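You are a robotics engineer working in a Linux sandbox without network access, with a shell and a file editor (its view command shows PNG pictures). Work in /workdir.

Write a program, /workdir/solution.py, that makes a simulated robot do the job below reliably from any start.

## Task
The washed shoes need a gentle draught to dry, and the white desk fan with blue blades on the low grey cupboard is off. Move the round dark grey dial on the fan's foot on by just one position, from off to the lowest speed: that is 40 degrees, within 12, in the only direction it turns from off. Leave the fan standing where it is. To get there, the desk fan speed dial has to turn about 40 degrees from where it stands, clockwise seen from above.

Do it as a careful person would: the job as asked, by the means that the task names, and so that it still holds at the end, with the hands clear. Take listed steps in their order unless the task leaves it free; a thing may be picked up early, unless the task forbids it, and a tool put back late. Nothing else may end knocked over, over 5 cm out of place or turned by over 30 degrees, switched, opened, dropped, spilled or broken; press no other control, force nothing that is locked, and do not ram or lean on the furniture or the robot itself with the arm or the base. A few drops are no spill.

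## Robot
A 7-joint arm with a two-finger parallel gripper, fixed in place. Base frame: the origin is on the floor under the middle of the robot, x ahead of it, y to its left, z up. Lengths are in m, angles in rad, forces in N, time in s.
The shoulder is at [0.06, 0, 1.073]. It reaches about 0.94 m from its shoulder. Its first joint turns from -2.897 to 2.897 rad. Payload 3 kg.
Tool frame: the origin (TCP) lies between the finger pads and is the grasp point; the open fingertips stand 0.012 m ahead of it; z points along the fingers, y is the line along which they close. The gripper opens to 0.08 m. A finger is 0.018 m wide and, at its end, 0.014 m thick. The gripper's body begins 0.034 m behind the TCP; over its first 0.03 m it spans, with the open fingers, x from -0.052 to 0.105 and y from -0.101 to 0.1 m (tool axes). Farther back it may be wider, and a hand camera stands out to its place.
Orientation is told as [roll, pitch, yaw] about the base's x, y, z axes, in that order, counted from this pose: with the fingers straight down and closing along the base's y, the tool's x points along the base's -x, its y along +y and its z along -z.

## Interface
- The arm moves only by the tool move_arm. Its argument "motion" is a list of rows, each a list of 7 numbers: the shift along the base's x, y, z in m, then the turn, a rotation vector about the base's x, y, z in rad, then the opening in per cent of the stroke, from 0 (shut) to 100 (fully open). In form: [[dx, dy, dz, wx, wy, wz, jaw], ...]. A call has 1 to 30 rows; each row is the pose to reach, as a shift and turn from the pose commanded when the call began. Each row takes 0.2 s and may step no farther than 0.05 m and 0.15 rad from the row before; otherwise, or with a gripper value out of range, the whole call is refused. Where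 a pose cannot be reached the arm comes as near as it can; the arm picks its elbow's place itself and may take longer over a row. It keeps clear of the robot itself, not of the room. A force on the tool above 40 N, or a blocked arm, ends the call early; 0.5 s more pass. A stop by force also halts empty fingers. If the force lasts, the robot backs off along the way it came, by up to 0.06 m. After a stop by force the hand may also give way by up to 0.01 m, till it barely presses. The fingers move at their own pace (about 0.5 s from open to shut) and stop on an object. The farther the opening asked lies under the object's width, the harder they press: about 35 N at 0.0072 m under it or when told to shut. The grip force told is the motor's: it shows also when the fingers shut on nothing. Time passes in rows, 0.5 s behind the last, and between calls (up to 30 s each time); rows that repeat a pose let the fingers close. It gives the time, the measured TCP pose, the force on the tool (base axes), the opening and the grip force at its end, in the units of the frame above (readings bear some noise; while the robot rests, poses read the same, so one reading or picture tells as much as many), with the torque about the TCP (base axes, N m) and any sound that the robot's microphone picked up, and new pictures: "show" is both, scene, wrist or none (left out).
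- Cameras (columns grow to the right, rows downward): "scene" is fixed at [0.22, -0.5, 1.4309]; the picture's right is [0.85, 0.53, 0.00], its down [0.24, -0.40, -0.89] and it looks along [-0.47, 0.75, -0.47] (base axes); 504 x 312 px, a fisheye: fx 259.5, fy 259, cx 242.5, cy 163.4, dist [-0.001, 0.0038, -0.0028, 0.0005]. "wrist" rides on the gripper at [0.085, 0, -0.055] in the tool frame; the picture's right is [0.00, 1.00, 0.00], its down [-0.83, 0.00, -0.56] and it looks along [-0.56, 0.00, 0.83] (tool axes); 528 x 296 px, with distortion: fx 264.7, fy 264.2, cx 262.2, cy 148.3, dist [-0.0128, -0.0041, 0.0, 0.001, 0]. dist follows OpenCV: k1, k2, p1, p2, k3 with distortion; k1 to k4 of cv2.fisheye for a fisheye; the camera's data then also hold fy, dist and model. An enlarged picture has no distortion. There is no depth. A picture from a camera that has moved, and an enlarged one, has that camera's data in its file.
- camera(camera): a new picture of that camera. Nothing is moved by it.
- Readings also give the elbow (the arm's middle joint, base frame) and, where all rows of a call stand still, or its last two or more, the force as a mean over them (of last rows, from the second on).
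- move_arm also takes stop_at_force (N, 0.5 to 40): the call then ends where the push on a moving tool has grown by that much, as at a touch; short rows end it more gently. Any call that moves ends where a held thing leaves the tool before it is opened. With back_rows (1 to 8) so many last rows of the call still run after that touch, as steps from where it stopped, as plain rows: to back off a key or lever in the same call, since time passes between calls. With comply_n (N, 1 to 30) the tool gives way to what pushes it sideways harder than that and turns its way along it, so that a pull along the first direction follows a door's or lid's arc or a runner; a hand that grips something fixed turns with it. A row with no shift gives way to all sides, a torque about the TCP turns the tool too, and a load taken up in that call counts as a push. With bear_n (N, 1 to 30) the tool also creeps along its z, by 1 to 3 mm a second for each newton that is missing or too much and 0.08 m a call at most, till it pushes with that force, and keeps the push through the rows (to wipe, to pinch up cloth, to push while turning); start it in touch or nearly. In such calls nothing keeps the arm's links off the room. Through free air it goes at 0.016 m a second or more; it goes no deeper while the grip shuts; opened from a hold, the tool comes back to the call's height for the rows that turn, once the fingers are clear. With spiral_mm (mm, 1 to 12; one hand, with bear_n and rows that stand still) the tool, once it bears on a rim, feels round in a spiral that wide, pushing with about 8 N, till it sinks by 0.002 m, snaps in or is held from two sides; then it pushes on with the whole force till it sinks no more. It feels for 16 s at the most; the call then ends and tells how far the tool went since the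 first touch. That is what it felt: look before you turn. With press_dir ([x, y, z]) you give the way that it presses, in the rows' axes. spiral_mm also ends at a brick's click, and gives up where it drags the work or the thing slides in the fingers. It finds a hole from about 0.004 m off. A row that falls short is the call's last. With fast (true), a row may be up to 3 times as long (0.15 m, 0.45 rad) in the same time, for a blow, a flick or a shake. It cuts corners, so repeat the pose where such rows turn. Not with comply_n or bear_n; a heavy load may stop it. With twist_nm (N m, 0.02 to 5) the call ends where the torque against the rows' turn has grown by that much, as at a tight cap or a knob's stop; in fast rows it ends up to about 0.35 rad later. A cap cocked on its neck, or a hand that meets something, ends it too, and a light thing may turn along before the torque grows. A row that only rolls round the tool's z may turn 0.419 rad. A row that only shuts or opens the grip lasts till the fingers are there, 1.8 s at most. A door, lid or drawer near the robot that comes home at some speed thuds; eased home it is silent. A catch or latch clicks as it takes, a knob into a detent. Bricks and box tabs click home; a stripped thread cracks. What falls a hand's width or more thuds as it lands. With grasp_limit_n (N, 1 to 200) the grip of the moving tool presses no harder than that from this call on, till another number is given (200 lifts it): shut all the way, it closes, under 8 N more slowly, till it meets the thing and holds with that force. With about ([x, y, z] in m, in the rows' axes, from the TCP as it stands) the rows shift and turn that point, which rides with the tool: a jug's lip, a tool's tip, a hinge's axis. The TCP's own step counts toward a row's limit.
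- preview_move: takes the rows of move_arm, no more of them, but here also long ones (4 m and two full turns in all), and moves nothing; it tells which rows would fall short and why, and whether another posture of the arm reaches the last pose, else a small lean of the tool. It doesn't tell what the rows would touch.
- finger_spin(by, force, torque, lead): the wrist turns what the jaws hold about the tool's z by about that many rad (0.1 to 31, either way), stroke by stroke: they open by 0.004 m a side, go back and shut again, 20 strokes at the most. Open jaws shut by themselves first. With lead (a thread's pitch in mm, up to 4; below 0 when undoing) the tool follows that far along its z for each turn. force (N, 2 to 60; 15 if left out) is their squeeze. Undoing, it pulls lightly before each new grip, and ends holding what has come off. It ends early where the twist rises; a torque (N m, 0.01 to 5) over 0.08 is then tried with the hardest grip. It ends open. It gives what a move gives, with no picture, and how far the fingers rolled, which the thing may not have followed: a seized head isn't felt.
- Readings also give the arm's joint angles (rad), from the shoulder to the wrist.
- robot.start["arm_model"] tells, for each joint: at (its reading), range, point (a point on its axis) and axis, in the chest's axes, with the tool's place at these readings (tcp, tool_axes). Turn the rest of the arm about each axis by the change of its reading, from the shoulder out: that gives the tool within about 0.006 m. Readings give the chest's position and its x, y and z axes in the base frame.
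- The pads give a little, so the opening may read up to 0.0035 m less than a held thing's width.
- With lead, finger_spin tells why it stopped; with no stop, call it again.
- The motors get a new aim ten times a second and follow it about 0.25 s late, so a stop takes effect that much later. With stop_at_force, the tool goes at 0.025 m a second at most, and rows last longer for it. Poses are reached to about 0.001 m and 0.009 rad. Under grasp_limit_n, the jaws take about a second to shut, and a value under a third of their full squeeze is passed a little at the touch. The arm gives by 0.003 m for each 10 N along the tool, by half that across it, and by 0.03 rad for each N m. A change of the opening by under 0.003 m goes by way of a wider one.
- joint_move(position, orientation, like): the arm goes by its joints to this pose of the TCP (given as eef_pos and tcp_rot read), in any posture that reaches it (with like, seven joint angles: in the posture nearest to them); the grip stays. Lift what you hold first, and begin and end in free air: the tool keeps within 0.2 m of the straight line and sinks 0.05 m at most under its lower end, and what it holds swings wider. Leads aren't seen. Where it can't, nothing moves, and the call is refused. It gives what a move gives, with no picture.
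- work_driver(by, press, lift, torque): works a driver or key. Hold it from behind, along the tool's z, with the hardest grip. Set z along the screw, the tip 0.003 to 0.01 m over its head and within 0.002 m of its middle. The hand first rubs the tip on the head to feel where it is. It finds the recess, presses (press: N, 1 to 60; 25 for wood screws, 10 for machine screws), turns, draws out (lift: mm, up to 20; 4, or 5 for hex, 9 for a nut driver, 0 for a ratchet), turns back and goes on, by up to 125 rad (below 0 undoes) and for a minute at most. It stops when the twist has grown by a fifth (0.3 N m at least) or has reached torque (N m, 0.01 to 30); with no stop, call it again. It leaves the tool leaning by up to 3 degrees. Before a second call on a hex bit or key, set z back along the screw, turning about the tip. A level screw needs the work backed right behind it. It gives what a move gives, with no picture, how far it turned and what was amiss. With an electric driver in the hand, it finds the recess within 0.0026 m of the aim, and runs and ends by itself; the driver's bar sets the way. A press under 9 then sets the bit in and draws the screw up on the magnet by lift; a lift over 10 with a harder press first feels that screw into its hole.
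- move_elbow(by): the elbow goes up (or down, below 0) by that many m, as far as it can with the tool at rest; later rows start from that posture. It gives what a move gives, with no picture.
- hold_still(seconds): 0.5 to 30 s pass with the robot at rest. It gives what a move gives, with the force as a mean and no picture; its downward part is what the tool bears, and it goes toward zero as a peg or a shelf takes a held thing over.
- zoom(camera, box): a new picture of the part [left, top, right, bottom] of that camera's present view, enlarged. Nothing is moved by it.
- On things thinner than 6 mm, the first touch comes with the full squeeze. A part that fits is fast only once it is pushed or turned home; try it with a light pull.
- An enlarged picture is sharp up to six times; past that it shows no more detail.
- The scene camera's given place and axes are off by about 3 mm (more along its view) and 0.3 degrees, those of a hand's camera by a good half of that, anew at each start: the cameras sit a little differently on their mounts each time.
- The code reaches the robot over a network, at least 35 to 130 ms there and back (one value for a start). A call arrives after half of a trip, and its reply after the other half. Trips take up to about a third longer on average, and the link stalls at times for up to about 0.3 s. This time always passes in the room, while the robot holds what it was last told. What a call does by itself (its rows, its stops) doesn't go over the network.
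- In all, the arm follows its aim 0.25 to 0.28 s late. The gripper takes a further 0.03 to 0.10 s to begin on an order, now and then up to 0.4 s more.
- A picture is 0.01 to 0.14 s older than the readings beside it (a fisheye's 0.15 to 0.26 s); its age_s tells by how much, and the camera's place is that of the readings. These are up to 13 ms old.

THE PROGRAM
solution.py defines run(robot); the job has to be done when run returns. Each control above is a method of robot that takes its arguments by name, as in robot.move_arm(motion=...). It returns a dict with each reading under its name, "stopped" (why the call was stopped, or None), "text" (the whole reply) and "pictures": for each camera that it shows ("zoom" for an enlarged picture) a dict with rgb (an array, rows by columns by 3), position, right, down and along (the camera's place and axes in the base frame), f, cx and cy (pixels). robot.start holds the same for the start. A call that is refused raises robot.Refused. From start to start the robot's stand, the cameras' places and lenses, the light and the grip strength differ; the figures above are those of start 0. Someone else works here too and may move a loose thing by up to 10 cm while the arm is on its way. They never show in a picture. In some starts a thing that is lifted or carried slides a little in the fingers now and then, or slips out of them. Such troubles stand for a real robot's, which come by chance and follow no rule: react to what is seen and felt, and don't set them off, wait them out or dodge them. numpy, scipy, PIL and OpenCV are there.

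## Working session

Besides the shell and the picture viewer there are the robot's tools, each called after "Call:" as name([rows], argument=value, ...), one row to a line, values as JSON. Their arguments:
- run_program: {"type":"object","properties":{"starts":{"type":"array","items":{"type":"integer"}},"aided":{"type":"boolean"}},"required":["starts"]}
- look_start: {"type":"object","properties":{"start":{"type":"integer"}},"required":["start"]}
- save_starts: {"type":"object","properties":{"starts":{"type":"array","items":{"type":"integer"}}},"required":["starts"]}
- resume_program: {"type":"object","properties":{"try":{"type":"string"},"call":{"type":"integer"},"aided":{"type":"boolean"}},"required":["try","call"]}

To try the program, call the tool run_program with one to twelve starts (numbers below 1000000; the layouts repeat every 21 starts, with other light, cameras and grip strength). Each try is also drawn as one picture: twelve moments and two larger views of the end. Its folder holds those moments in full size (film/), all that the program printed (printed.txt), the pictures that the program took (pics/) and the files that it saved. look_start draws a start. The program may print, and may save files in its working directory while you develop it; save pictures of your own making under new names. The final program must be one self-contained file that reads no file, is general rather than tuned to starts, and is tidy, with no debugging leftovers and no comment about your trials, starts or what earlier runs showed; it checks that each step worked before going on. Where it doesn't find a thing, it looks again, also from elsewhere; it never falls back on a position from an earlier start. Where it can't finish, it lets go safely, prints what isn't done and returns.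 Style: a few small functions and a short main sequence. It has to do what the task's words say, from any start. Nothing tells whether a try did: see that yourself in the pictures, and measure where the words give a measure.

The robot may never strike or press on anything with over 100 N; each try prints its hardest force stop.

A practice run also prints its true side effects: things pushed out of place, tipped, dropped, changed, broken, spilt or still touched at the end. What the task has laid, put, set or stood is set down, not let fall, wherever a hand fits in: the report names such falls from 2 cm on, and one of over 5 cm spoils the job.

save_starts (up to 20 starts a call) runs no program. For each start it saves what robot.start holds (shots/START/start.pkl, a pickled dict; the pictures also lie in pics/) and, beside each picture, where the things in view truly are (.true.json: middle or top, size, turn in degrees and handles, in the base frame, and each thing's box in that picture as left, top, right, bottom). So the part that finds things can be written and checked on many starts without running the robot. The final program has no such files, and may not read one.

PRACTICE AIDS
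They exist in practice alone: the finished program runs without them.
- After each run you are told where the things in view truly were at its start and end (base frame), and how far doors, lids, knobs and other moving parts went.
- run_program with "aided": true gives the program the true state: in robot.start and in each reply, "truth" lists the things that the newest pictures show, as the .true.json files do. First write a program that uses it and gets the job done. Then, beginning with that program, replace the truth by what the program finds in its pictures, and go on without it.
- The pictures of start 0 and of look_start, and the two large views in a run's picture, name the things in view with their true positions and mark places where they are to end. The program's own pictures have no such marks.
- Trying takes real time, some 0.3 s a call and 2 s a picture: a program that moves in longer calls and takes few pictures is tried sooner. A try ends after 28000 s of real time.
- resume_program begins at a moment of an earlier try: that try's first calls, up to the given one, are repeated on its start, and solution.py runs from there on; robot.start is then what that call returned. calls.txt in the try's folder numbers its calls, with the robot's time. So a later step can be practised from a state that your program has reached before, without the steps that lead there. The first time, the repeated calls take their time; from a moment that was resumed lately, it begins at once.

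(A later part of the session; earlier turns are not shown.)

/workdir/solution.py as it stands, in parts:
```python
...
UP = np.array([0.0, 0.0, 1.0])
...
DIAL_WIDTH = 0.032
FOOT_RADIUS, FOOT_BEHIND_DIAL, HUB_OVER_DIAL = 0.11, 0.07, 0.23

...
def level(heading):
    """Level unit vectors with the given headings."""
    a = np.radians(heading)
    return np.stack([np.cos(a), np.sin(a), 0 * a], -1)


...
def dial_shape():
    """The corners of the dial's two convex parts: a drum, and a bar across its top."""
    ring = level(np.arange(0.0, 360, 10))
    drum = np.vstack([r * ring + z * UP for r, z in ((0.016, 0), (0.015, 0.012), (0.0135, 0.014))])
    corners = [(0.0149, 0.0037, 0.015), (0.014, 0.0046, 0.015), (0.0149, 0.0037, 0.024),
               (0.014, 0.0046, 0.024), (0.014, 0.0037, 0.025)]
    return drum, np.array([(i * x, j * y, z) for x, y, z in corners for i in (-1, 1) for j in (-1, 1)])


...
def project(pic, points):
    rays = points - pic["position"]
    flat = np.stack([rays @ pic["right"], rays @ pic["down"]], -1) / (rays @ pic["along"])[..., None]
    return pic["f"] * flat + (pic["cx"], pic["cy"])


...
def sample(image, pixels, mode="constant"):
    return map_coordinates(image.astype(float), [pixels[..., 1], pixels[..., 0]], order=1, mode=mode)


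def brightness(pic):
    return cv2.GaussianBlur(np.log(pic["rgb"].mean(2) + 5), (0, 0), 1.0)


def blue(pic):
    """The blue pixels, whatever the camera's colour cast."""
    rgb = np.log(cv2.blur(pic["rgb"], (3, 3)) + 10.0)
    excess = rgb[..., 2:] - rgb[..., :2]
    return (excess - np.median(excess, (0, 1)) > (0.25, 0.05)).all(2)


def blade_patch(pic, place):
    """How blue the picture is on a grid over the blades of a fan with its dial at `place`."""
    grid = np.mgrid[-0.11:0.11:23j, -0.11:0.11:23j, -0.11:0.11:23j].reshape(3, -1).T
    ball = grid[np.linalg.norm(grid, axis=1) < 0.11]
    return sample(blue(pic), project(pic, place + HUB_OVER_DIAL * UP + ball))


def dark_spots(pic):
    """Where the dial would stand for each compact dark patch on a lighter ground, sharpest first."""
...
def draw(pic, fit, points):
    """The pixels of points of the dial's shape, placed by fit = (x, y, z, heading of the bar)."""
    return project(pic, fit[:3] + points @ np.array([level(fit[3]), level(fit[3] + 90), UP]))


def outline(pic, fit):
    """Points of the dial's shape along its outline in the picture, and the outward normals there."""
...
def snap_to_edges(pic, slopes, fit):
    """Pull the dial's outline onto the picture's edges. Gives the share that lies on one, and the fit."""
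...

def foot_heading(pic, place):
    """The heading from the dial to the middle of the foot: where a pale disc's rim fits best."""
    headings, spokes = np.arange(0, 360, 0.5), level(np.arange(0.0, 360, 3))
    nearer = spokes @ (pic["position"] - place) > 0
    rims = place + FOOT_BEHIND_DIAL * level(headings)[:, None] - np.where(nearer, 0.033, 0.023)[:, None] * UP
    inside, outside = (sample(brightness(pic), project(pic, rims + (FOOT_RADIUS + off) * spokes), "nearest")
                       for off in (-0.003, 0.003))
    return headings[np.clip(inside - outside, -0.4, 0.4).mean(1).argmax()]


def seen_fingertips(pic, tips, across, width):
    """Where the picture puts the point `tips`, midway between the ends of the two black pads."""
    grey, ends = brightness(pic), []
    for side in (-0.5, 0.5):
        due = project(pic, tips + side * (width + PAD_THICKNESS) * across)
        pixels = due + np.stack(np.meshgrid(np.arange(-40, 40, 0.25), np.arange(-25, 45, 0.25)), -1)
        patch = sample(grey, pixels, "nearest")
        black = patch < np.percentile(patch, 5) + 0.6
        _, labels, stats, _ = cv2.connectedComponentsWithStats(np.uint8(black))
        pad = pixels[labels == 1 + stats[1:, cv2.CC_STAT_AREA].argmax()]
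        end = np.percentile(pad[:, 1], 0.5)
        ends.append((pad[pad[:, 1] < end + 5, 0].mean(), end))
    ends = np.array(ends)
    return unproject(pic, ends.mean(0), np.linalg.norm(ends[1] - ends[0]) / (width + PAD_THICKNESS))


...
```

```bash
cd /workdir && cp solution.py sol_v1.py && time python3 t4.py && python3 -c "
import pickle,numpy as np,cv2
rows=[]
for s in (0,3,5,12):
    d=pickle.load(open(f'runs/007_start{s}/data.pkl','rb'))
    print([x['tag'] for x in d]); print(d[2]['truth'])
    rows.append(np.hstack([x['wrist']['rgb'] for x in d if x['tag'] in('survey','side')]))
cv2.imwrite('v.png',np.vstack(rows)[...,::-1])
"; cat head.py
```

```text
0: 1/6 b0.08 g10 s0.79x5 e6 r103.5 d-6.8| -/6| 0/3 b0.02 g3 s0.89x3 e7 r105.5 d-2.9| LOW 0.89 [0.2 0.  2.1]| 0/3 b0.03 g22 s0.80x4 e8 r105.0 d-3.8|
1: -/7| 3/6 b0.10 g6 s0.83x3 e6 r104.0 d-5.2| 0/3 b0.02 g7 s0.93x4 e5 r104.5 d-3.2| LOW 0.90 [ 0.2 -0.5 -1.3]| 0/2 b0.03 g24 s0.77x5 e6 r98.0 d-3.3|
2: -/6| 4/13 b0.07 g5 s0.85x4 e2 r103.5 d-4.1| 0/3 b0.03 g20 s0.87x3 e3 r105.5 d-3.0| LOW 0.85 [ 0.9 -1.   0.3]| 0/3 b0.03 g24 s0.78x4 e2 r105.0 d-2.9|
3: -/0| 0/6 b0.07 g5 s0.80x5 e3 r106.5 d-4.6| 0/2 b0.02 g11 s0.88x3 e3 r106.0 d-2.3| LOW 0.84 [ 0.8 -0.8 -1.1]| 0/1 b0.02 g15 s0.72x4 e4 r105.5 d-3.1|
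4: -/0| 1/4 b0.03 g5 s0.89x5 e3 r104.0 d-4.9| 0/2 b0.02 g6 s0.89x3 e3 r105.5 d-2.6| 0/1 b0.03 g27 s0.74x3 e2 r98.5 d-5.6|
5: -/7| -/6| 0/1 b0.02 g14 s0.89x3 e2 r105.5 d-2.9| LOW 0.84 [ 0.1 -0.4 -1.7]| 0/2 b0.02 g19 s0.69x4 e2 r105.0 d-3.8|
8: -/8| 3/7 b0.09 g11 s0.75x4 e2 r104.0 d-6.4| 0/2 b0.03 g17 s0.89x3 e3 r105.5 d-3.1| LOW 0.86 [-0.1 -0.6  0.8]| 0/2 b0.03 g19 s0.77x5 e1 r105.0 d-3.6|
10: 5/7 b0.09 g8 s0.81x3 e4 r104.5 d-4.5| 3/7 b0.10 g35 s0.86x4 e2 r105.5 d-3.3| 0/1 b0.02 g1 s0.89x3 e3 r105.5 d-2.8| 0/1 b0.03 g14 s0.79x5 e4 r102.0 d-2.2|
12: -/7| -/8| 0/1 b0.02 g5 s0.89x3 e2 r106.5 d-1.8| LOW 0.83 [ 0.4 -1.2 -0.7]| 0/2 b0.00 g26 s0.75x3 e3 r106.0 d-2.6|
17: -/0| 4/9 b0.06 g39 s0.77x5 e7 r106.0 d-15.6| 0/3 b0.02 g12 s0.92x3 e2 r105.0 d-3.5| LOW 0.75 [ 1.  -1.2 -0.6]| 0/2 b0.02 g14 s0.74x5 e3 r104.5 d-3.9|
['survey', 'survey', 'side', 'front', 'near', 'low', 'open', 'near2', 'front2', 'side2']
{'name': 'desk fan speed dial', 'centre': [0.693, 0.439, 0.847], 'handles': [[0.693, 0.439, 0.846]], 'moves': 'turns', 'axis': [0.0, 0.0, -1.0], 'pivot': [0.693, 0.439, 0.836], 'now': 0.0, 'shut_open': [0.0, 120.0]}
['survey', 'survey', 'side', 'front', 'near', 'low', 'open', 'near2', 'front2', 'side2']
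{'name': 'desk fan speed dial', 'centre': [0.693, 0.439, 0.847], 'handles': [[0.693, 0.439, 0.846]], 'moves': 'turns', 'axis': [0.0, 0.0, -1.0], 'pivot': [0.693, 0.439, 0.836], 'now': 0.0, 'shut_open': [0.0, 120.0]}
['survey', 'survey', 'side', 'front', 'near', 'low', 'open', 'near2', 'front2', 'side2']
{'name': 'desk fan speed dial', 'centre': [0.693, 0.369, 0.847], 'handles': [[0.693, 0.369, 0.846]], 'moves': 'turns', 'axis': [0.0, 0.0, -1.0], 'pivot': [0.693, 0.369, 0.836], 'now': 0.0, 'shut_open': [0.0, 120.0]}
['survey', 'survey', 'side', 'front', 'near', 'low', 'open', 'near2', 'front2', 'side2']
{'name': 'desk fan speed dial', 'centre': [0.693, 0.369, 0.847], 'handles': [[0.693, 0.369, 0.846]], 'moves': 'turns', 'axis': [0.0, 0.0, -1.0], 'pivot': [0.693, 0.369, 0.836], 'now': 0.0, 'shut_open': [0.0, 120.0]}
import pickle
import numpy as np
from scipy.spatial.transform import Rotation as Rot
DOWN=np.diag([-1.,1,-1])
def pose(r): return np.array(r['eef_pos']),Rot.from_euler('xyz',r['tcp_rot']).as_matrix()@DOWN
def tool(head,dip):
    h,d=np.radians([head,dip])
    z=np.array([np.cos(h)*np.cos(d),np.sin(h)*np.cos(d),-np.sin(d)])
    y=np.array([-np.sin(h),np.cos(h),0])
    return np.column_stack([np.cross(y,z),y,z])
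def hv(h): return np.array([np.cos(np.radians(h)),np.sin(np.radians(h)),0])
class A:
    def __init__(s,robot): s.robot=robot;s.r=robot.start;s.log=[];s.cmd=pose(s.r)
    def say(s,tag):
        r=s.r;print(tag,r['eef_pos'],np.degrees(r['tcp_rot']).round(1),'F',r['contact_force'],'M',r['moment'],'w',r['width'],r['gripper_force'],'q',r['joint angles'],r['stopped'],[l for l in r['text'].split('\n') if l.split(':')[0] not in('time','eef_pos','tcp_rot','contact_force','moment','width','gripper_force','joint angles','elbow','chest position','chest axes',"joints allow a turn about the tool's z of")]);s.log.append(r)
    def go(s,p,R,jaw=100,step=.03,**k):
        p0,R0=s.cmd;dp=p-p0;w=Rot.from_matrix(R@R0.T).as_rotvec()
        n=int(max(np.linalg.norm(dp)/step,np.linalg.norm(w)/(step*4)))+1
        s.r=s.robot.move_arm(motion=[[*(dp*i/n),*(w*i/n),jaw] for i in [*range(1,n+1)]],**k);s.cmd=pose(s.r) if s.r['stopped'] else (p,R);s.say(f'go err {((pose(s.r)[0]-p)*1000).round(1)}');return s.r
    def jm(s,p,R,like):
        s.r=s.robot.joint_move(position=list(p),orientation=list(Rot.from_matrix(R@DOWN).as_euler('xyz')),like=like);s.cmd=(p,R);s.say('jm')
    def zoom(s,D,half=66):
        r=s.robot.camera(camera='wrist');s.log.append(r);w=r['pictures']['wrist'];v=D-w['position']
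        u=w['cx']+w['f']*v@w['right']/(v@w['along']);vv=w['cy']+w['f']*v@w['down']/(v@w['along'])
        z=s.robot.zoom(camera='wrist',box=[int(np.clip(a,0,m)) for a,m in zip([u-half,vv-half*.56,u+half,vv+half*.56],[528,296]*2)]);s.log.append(z)
real	0m18.350s
user	0m17.398s
sys	0m1.477s
```

View /workdir/v.png

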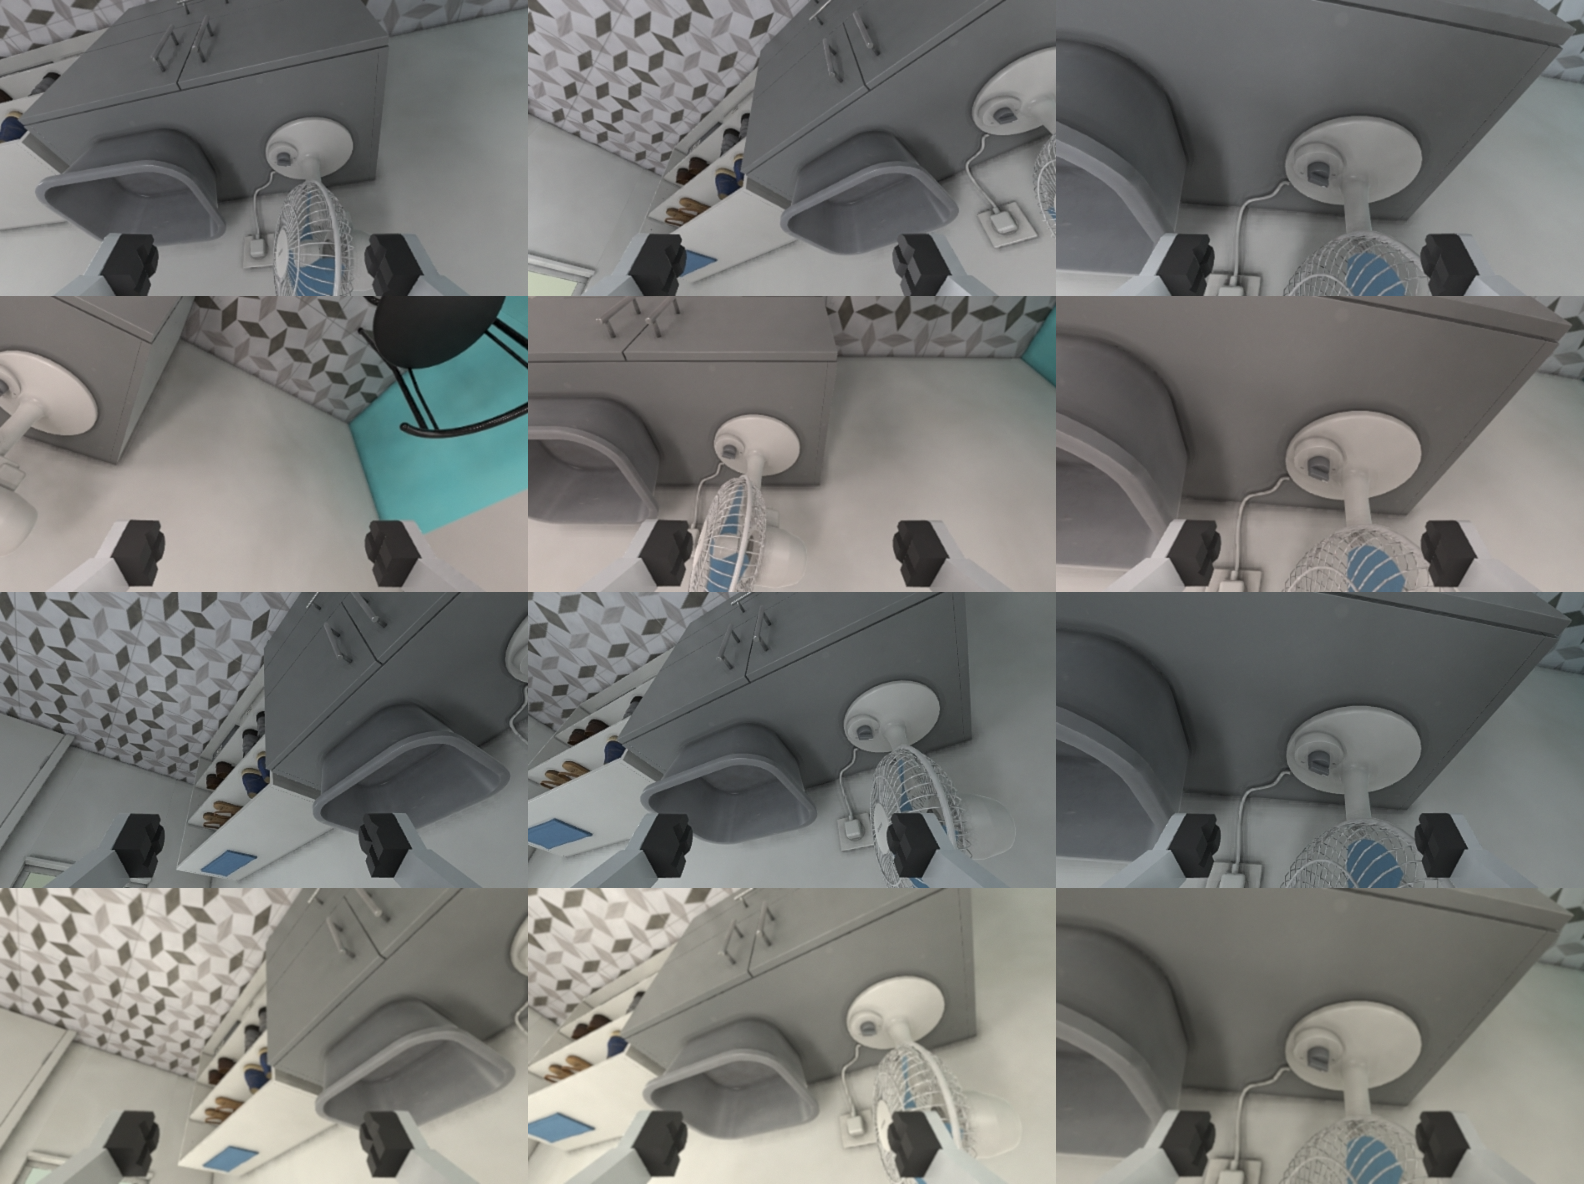

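```bash
cd /workdir && cat > t5.py <<'E'
import solution as S,numpy as np,pickle,cv2
from scipy.optimize import least_squares
obs=[];ims=[]
for s in (0,1,2,3,5,8,12,17):
    d=pickle.load(open(f'runs/007_start{s}/data.pkl','rb'))
    for x in d:
        if x['tag'] not in('survey','side','front'):continue
        pic=x['wrist'];T=np.array(x['truth']['pivot']);z=x['zoom']
        if z is None: continue
        u=S.project(pic,T)
        if not 100<u[0]<400: continue
        sh,f=S.snap_to_edges(z,np.gradient(S.brightness(z)),np.r_[T,110])
        # shift T laterally so that it projects on the fit
        r=f[:3]-pic['position'];T2=pic['position']+r/np.linalg.norm(r)*np.linalg.norm(T-pic['position'])
        g=S.brightness(pic);sp=S.level(np.arange(0,360,3.));C=T2+.065*S.level(110)-.028*S.UP
        rr=np.arange(.08,.135,.0005)
        v=S.sample(g,S.project(pic,C+rr[:,None,None]*sp),'nearest');dv=v[:-2]-v[2:]
        k=dv.argmax(0);P=C+rr[k+1][:,None]*sp
        obs.append((pic,T2,S.project(pic,P),x['tag']))
        if s in(3,0) :
            im=cv2.resize(pic['rgb'],None,fx=3,fy=3,interpolation=cv2.INTER_CUBIC)
            for p in S.project(pic,P):cv2.circle(im,tuple((p*3+1).astype(int)),1,(255,0,0),-1)
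            c=(S.project(pic,C)*3).astype(int);ims.append(cv2.getRectSubPix(im,(560,420),tuple(map(float,c))))
cv2.imwrite('v.png',np.vstack([np.hstack(ims[:3]),np.hstack(ims[3:6])])[...,::-1])
def res(x):
    out=[]
    for pic,T,px,_ in obs:
        ray=(px[:,:1]-pic['cx'])*pic['right']+(px[:,1:]-pic['cy'])*pic['down']+pic['f']*np.array(pic['along'])
        sp=S.level(np.arange(0,360,3.));C=T+x[0]*S.level(x[1])
        v=pic['position']-C;v[2]=0;v/=np.linalg.norm(v)
        zz=T[2]-np.where(sp@v>0,x[3],x[4])
        P=pic['position']+ray*((zz-pic['position'][2])/ray[:,2])[:,None]
        out.append(np.linalg.norm((P-C)[:,:2],axis=1)-x[2])
    return np.concatenate(out)
r=least_squares(res,[.065,110,.105,.033,.023],loss='cauchy',f_scale=.001,x_scale=[.001,1,.001,.001,.001]);print(r.x,np.median(abs(r.fun)))
E
python3 t5.py
```

```text
[6.41283509e-02 1.10305557e+02 1.04937222e-01 3.32057103e-02
 2.43004695e-02] 0.0008237046011845203
```

View /workdir/v.png

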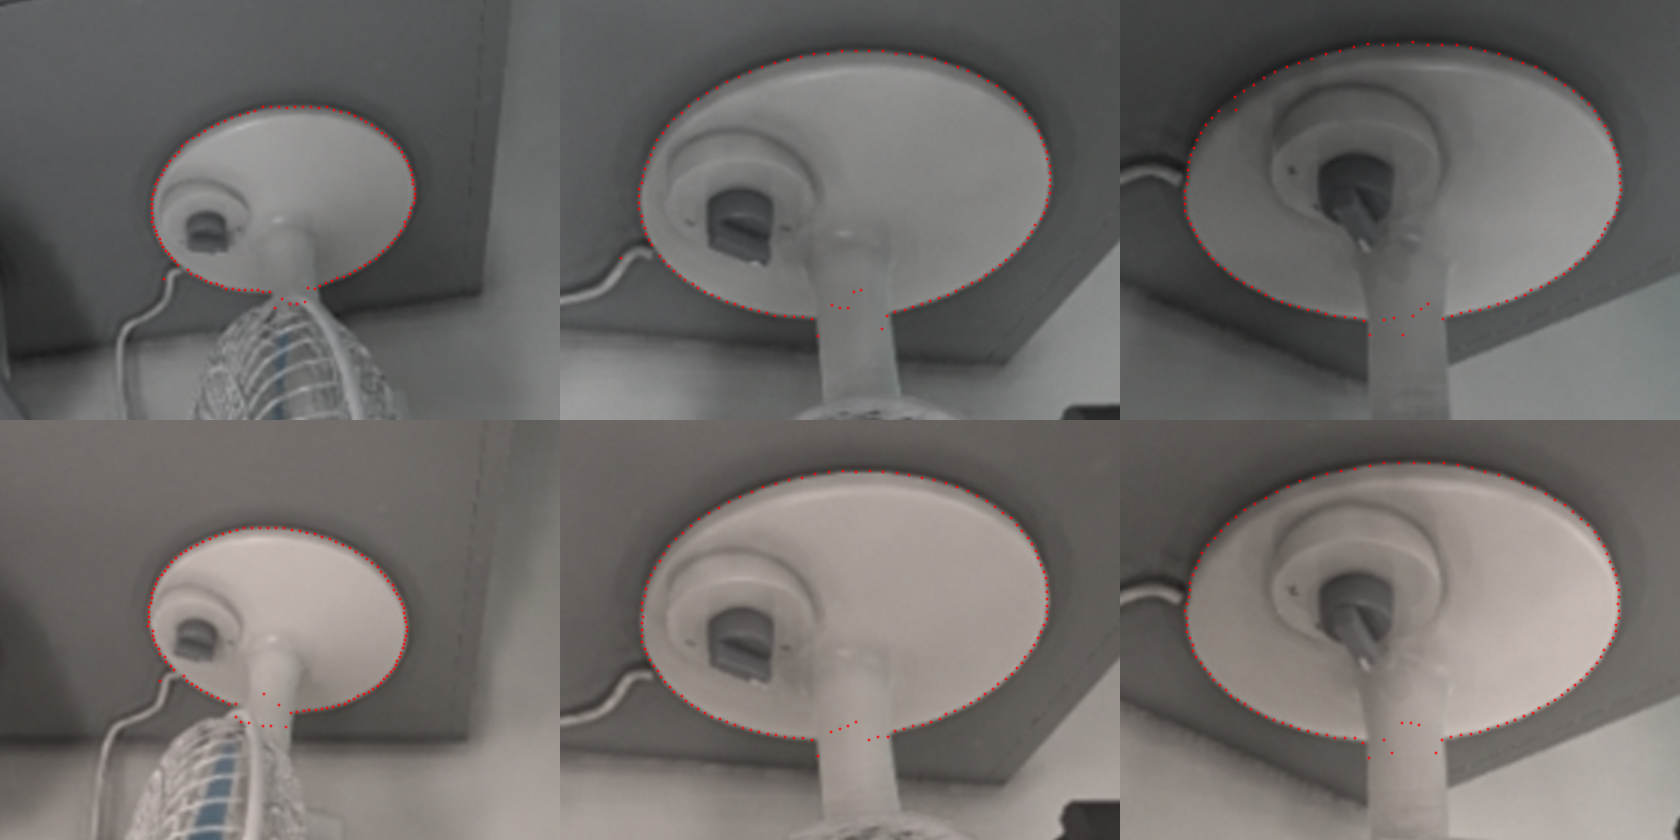

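```bash
cd /workdir && python3 - <<'E'
s=open('solution.py').read()
s=s.replace("FOOT_RADIUS, FOOT_BEHIND_DIAL, HUB_OVER_DIAL = 0.11, 0.07, 0.23","FOOT_RADIUS, FOOT_BEHIND_DIAL, HUB_OVER_DIAL = 0.105, 0.064, 0.23")
a=s.index("def foot_heading");b=s.index("def seen_fingertips")
s=s[:a]+'''def fit_foot(pic, place, slack=0.003):
    """Swing the fan's pale round foot about a dial at `place`. Gives its rim's best contrast, and that heading."""
    headings, spokes, grey = np.arange(360.0), level(np.arange(0.0, 360, 4)), brightness(pic)
    nearer = spokes @ (pic["position"] - place) > 0
    rims = place + FOOT_BEHIND_DIAL * level(headings)[:, None] - np.where(nearer, 0.033, 0.024)[:, None] * UP
    inside, outside = (sample(grey, project(pic, rims + (FOOT_RADIUS + off) * spokes), "nearest")
                       for off in (-slack, slack))
    contrast = np.clip(inside - outside, -0.2, 0.2).mean(1) / 0.2
    return contrast.max(), headings[contrast.argmax()]


'''+s[b:]
open('solution.py','w').write(s)
E
cat > t6.py <<'E'
import solution as S,numpy as np,pickle,time,cv2
np.set_printoptions(precision=2,suppress=True,linewidth=200)
ims=[]
for s in (0,1,2,3,4,5,8,10,12,17):
    print(s,end=':')
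    d=pickle.load(open(f'runs/007_start{s}/data.pkl','rb'))
    for x in d:
        if x['tag'] not in('survey','side','side2'):continue
        pic=x['wrist'];T=np.array(x['truth']['pivot']);z=x['zoom']
        sp=[p for p in S.dark_spots(pic) if np.linalg.norm(p-[.06,0,1.07])<1.2]
        c=np.array([S.fit_foot(pic,p,.012)[0] for p in sp])
        ok=np.array([np.linalg.norm(S.project(pic,p)-S.project(pic,T))<9 for p in sp],bool)
        print(f' n{len(sp)} T{c[ok]} F{c[~ok].max(initial=0):.2f}',end='')
        if not ok.any() or z is None: print(end='|');continue
        p=sp[np.argmax(c*ok+ok)];r=[S.snap_to_edges(z,np.gradient(S.brightness(z)),np.r_[p,b]) for b in range(0,180,30)];sh,f=max(r,key=lambda r:r[0])
        cc,rear=S.fit_foot(pic,f[:3])
        print(f" b{S.blade_patch(pic,p).mean():.3f} s{sh:.2f} c{cc:.2f} r{rear} d{(rear-f[3]+30)%180-30-x['truth']['now']:.1f}",end='|')
        if x['tag']=='side2' and s in(0,3,5,12,17,2):
            im=z['rgb'].copy();pts,_=S.outline(z,f)
            for q in S.draw(z,f,pts):cv2.circle(im,tuple(np.round(q).astype(int)),0,(255,0,0),-1)
            ims.append(cv2.resize(cv2.getRectSubPix(im,(160,140),tuple(S.project(z,f[:3]+.012*S.UP).round())),None,fx=3.3,fy=3.3))
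    print()
cv2.imwrite('v.png',np.vstack([np.hstack(ims[:3]),np.hstack(ims[3:6])])[...,::-1])
E
time python3 t6.py
```

```text
0: n28 T[0.95] F0.46 b0.076 s0.79 c0.94 r112.0 d1.7| n69 T[0.72] F0.50 b0.000 s0.83 c0.68 r109.0 d0.2| n15 T[0.94] F0.94 b0.018 s0.89 c0.94 r111.0 d2.6| n12 T[0.93] F0.94 b0.026 s0.80 c0.94 r111.0 d2.2|
1: n75 T[0.44] F0.50 b0.000 s0.93 c0.48 r109.0 d0.7| n25 T[0.93] F0.35 b0.105 s0.83 c0.88 r112.0 d2.8| n13 T[0.94] F0.91 b0.023 s0.93 c0.94 r110.0 d2.3| n17 T[0.94] F0.95 b0.027 s0.77 c0.94 r103.0 d1.7|
2: n85 T[] F0.51| n49 T[0.95] F0.46 b0.068 s0.85 c0.94 r112.0 d4.4| n15 T[0.94] F0.82 b0.025 s0.87 c0.94 r111.0 d2.5| n15 T[0.94] F0.56 b0.026 s0.78 c0.94 r111.0 d3.1|
3: n32 T[] F0.45| n26 T[0.94] F0.45 b0.066 s0.80 c0.92 r110.0 d-1.1| n14 T[0.94] F0.35 b0.022 s0.88 c0.94 r111.0 d2.7| n14 T[0.94] F0.25 b0.020 s0.72 c0.94 r111.0 d2.4|
4: n25 T[] F0.45| n19 T[0.92] F0.44 b0.026 s0.89 c0.90 r111.0 d2.1| n13 T[0.94] F0.45 b0.021 s0.89 c0.94 r111.0 d2.9| n19 T[0.94] F0.37 b0.030 s0.74 c0.94 r103.0 d-1.1|
5: n84 T[] F0.52| n35 T[0.94] F0.42 b0.009 s0.83 c0.94 r113.0 d4.2| n16 T[0.94] F0.34 b0.024 s0.89 c0.94 r111.0 d2.6| n12 T[0.95] F0.48 b0.020 s0.69 c0.94 r112.0 d3.2|
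8: n73 T[0.54] F0.51 b0.000 s0.84 c0.61 r108.0 d-1.1| n31 T[0.95] F0.46 b0.094 s0.75 c0.91 r113.0 d2.6| n15 T[0.95] F0.39 b0.027 s0.89 c0.94 r111.0 d2.4| n14 T[0.95] F0.81 b0.025 s0.77 c0.95 r112.0 d3.4|
10: n18 T[0.92] F0.47 b0.088 s0.81 c0.89 r111.0 d2.0| n57 T[0.91] F0.47 b0.095 s0.86 c0.84 r109.0 d0.2| n13 T[0.94] F0.31 b0.021 s0.89 c0.94 r111.0 d2.7| n12 T[0.94] F0.43 b0.027 s0.79 c0.94 r108.0 d3.8|
12: n82 T[] F0.51| n42 T[0.94] F0.38 b0.006 s0.81 c0.92 r112.0 d4.9| n16 T[0.94] F0.32 b0.020 s0.89 c0.94 r111.0 d2.7| n14 T[0.91] F0.31 b0.005 s0.75 c0.94 r112.0 d3.4|
17: n23 T[] F0.49| n27 T[0.92] F0.48 b0.063 s0.77 c0.91 r110.0 d-11.6| n15 T[0.95] F0.61 b0.023 s0.92 c0.94 r112.0 d3.5| n13 T[0.94] F0.39 b0.024 s0.74 c0.94 r111.0 d2.6|
real	0m15.324s
user	0m15.427s
sys	0m0.448s
```

View /workdir/v.png

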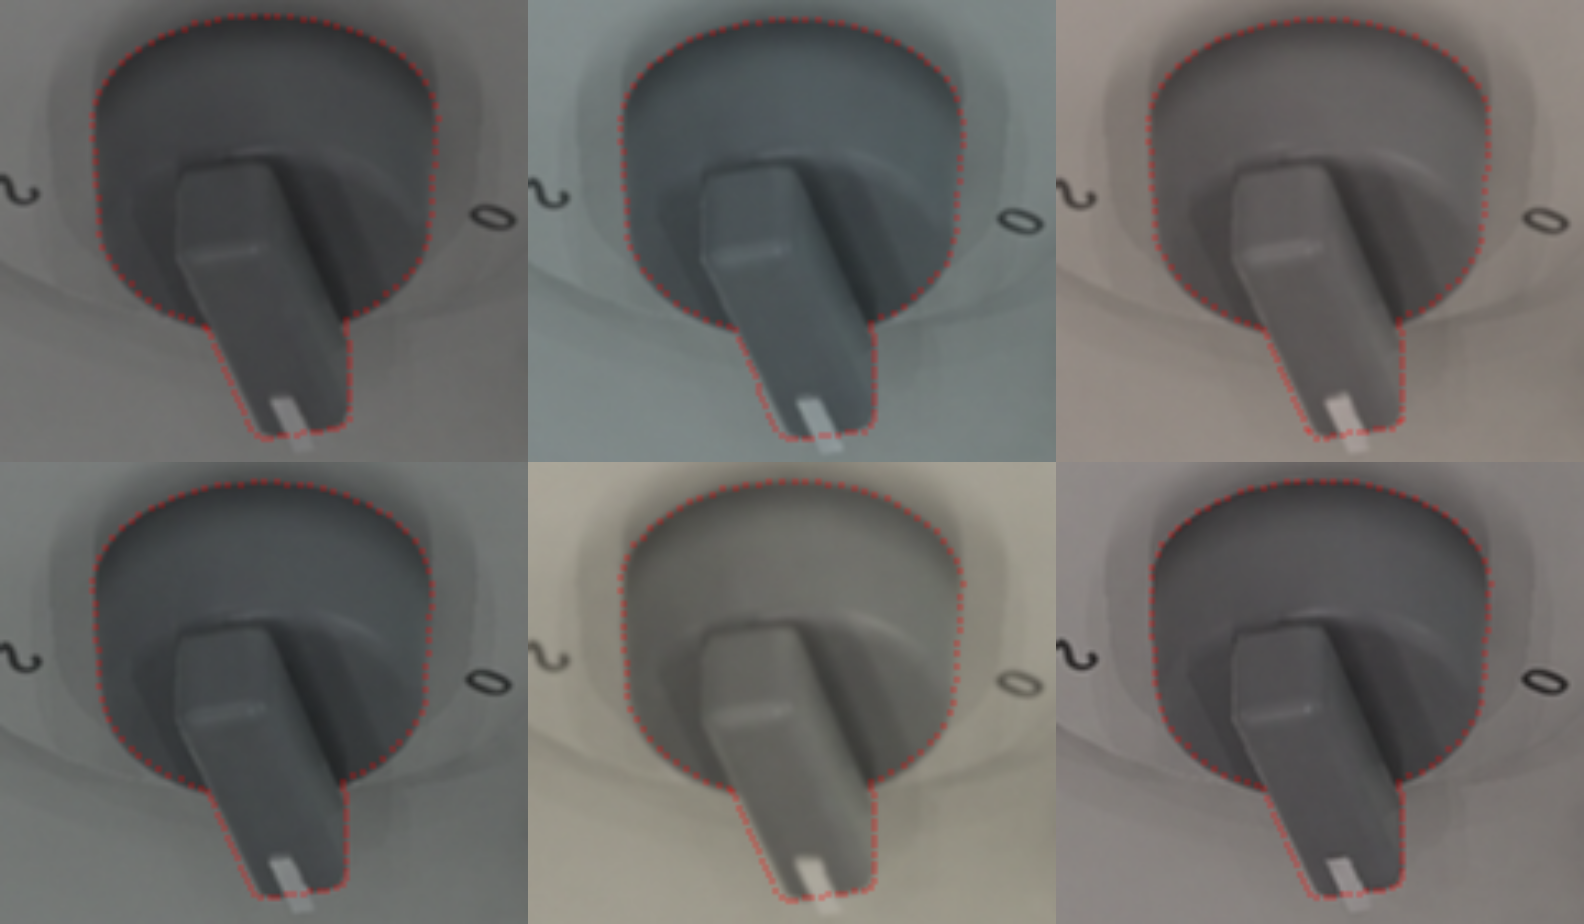

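```bash
cd /workdir && cat > t7.py <<'E'
import solution as S,numpy as np,pickle
from multiprocessing import Pool
np.set_printoptions(precision=2,suppress=True,linewidth=200)
V=[]
for s in (0,2,3,5,8,12,17):
    for x in pickle.load(open(f'runs/007_start{s}/data.pkl','rb')):
        if x['tag'] in('side','side2','low'):V.append((x['tag'],x['zoom'],np.gradient(S.brightness(x['zoom'])),np.array(x['truth']['pivot']),110-x['truth']['now']))
def ev(p):
    r0,r1,L,W,Wt,H=p
    def shape():
        ring = S.level(np.arange(0.0, 360, 10))
        drum = np.vstack([r * ring + z * S.UP for r, z in ((r0, 0), (r1, 12), (r1-1.5, 14))])/1e3
        c=[(L,W-.9,15),(L-.9,W,15),(L,Wt-.9,H-1),(L-.9,Wt,H-1),(L-.9,Wt-.9,H)]
        return drum,np.array([(i * x, j * y, z) for x, y, z in c for i in (-1, 1) for j in (-1, 1)])/1e3
    S.dial_shape=shape;o={}
    for t,z,sl,T,a in V:
        sh,f=S.snap_to_edges(z,sl,np.r_[T,a]);v=T-z['position'];v/=np.linalg.norm(v)
        o.setdefault(t,[]).append((sh,f[3]-a,(f[:3]-T)@v*1e3))
    return f"{p} "+' '.join(f"{t} {np.mean(v,0)} min{np.min(v,0)[0]:.2f} sd{np.std(v,0)[1]:.1f}" for t,v in o.items())
if __name__=='__main__':
    P=[(16,15,14.9,4.6,4.6,25),(16,15,14.9,4.2,4.2,25),(16,15,14.9,4,4,25),(16,15,15.2,4,4,25),(16,15,15.2,4.2,4.2,25),(16,14.7,15.2,4.2,4.2,25),(16,14.7,15.2,4,4,25),(16,14.7,15,4,4,25),(16,14.7,15,4,4,25.3),(16,14.7,15.4,4,4,24.7),(16,14.4,15.2,4,4,25),(16,14.7,15.2,3.8,3.8,25)]
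    for l in Pool(4).map(ev,P):print(l)
E
OMP_NUM_THREADS=1 python3 t7.py
```

```text
(16, 15, 14.9, 4.6, 4.6, 25) side [ 0.89 -1.58 -0.68] min0.88 sd0.1 low [ 0.83 -2.85  0.1 ] min0.72 sd0.8 side2 [ 0.77 -1.46 -2.37] min0.72 sd0.2
(16, 15, 14.9, 4.2, 4.2, 25) side [ 0.89 -0.63 -2.59] min0.89 sd0.2 low [ 0.83 -1.15 -0.33] min0.74 sd0.7 side2 [ 0.92  0.13 -2.78] min0.91 sd0.3
(16, 15, 14.9, 4, 4, 25) side [ 0.9  -0.03 -3.35] min0.88 sd0.1 low [ 0.84 -0.38 -0.6 ] min0.74 sd0.7 side2 [ 0.97  0.51 -3.96] min0.95 sd0.2
(16, 15, 15.2, 4, 4, 25) side [ 0.89 -0.86 -2.74] min0.86 sd0.1 low [ 0.82 -1.96 -0.38] min0.72 sd0.6 side2 [ 0.94  0.39 -3.58] min0.91 sd0.3
(16, 15, 15.2, 4.2, 4.2, 25) side [ 0.88 -1.34 -1.83] min0.87 sd0.3 low [ 0.83 -2.82 -0.13] min0.72 sd0.7 side2 [ 0.86 -0.08 -1.9 ] min0.83 sd0.2
(16, 14.7, 15.2, 4.2, 4.2, 25) side [ 0.87 -1.55 -2.67] min0.86 sd0.2 low [ 0.83 -3.07 -0.45] min0.77 sd0.7 side2 [ 0.79 -0.03 -2.74] min0.78 sd0.3
(16, 14.7, 15.2, 4, 4, 25) side [ 0.87 -1.16 -3.76] min0.85 sd0.2 low [ 0.83 -2.14 -0.73] min0.77 sd0.6 side2 [ 0.85  0.54 -5.54] min0.82 sd0.2
(16, 14.7, 15, 4, 4, 25) side [ 0.89 -0.53 -3.93] min0.87 sd0.1 low [ 0.83 -1.06 -0.82] min0.79 sd0.6 side2 [ 0.86  0.68 -5.46] min0.85 sd0.2
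(16, 14.7, 15, 4, 4, 25.3) side [ 0.87 -0.36 -2.02] min0.86 sd0.1 low [ 0.81 -0.23  0.47] min0.75 sd0.6 side2 [ 0.8   0.82 -4.63] min0.77 sd0.2
(16, 14.7, 15.4, 4, 4, 24.7) side [ 0.82 -2.   -5.17] min0.79 sd0.4 low [ 0.81 -4.12 -1.89] min0.74 sd0.7 side2 [ 0.88  0.28 -6.33] min0.85 sd0.2
(16, 14.4, 15.2, 4, 4, 25) side [ 0.85 -1.15 -4.27] min0.82 sd0.1 low [ 0.8  -2.33 -0.97] min0.75 sd0.6 side2 [ 0.75  0.52 -6.98] min0.70 sd0.2
(16, 14.7, 15.2, 3.8, 3.8, 25) side [ 0.88 -0.68 -4.79] min0.87 sd0.2 low [ 0.83 -1.31 -0.94] min0.77 sd0.6 side2 [ 0.88  1.14 -7.45] min0.86 sd0.2
```

```bash
cd /workdir && python3 - <<'E'
s=open('solution.py').read()
s=s.replace("""    corners = [(0.0149, 0.0037, 0.015), (0.014, 0.0046, 0.015), (0.0149, 0.0037, 0.024),
               (0.014, 0.0046, 0.024), (0.014, 0.0037, 0.025)]""","""    corners = [(0.0149, 0.0032, 0.015), (0.014, 0.0041, 0.015), (0.0149, 0.0032, 0.024),
               (0.014, 0.0041, 0.024), (0.014, 0.0032, 0.025)]""")
open('solution.py','w').write(s)
E
python3 -c "
import pickle,numpy as np,cv2,solution as S
rows=[]
for s in (0,3,5,8,12):
    d=pickle.load(open(f'runs/007_start{s}/data.pkl','rb'))
    r=[]
    for x in d:
        if x['tag'] in('side','front2','side2'):
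            im=x['wrist']['rgb'].copy();m=S.blue(x['wrist']);im[cv2.morphologyEx(np.uint8(m),cv2.MORPH_GRADIENT,np.ones((2,2)))>0]=(255,0,0);r.append(im[140:])
    rows.append(np.hstack(r))
cv2.imwrite('v.png',np.vstack(rows)[...,::-1])
"
```

```text
(no output)
```

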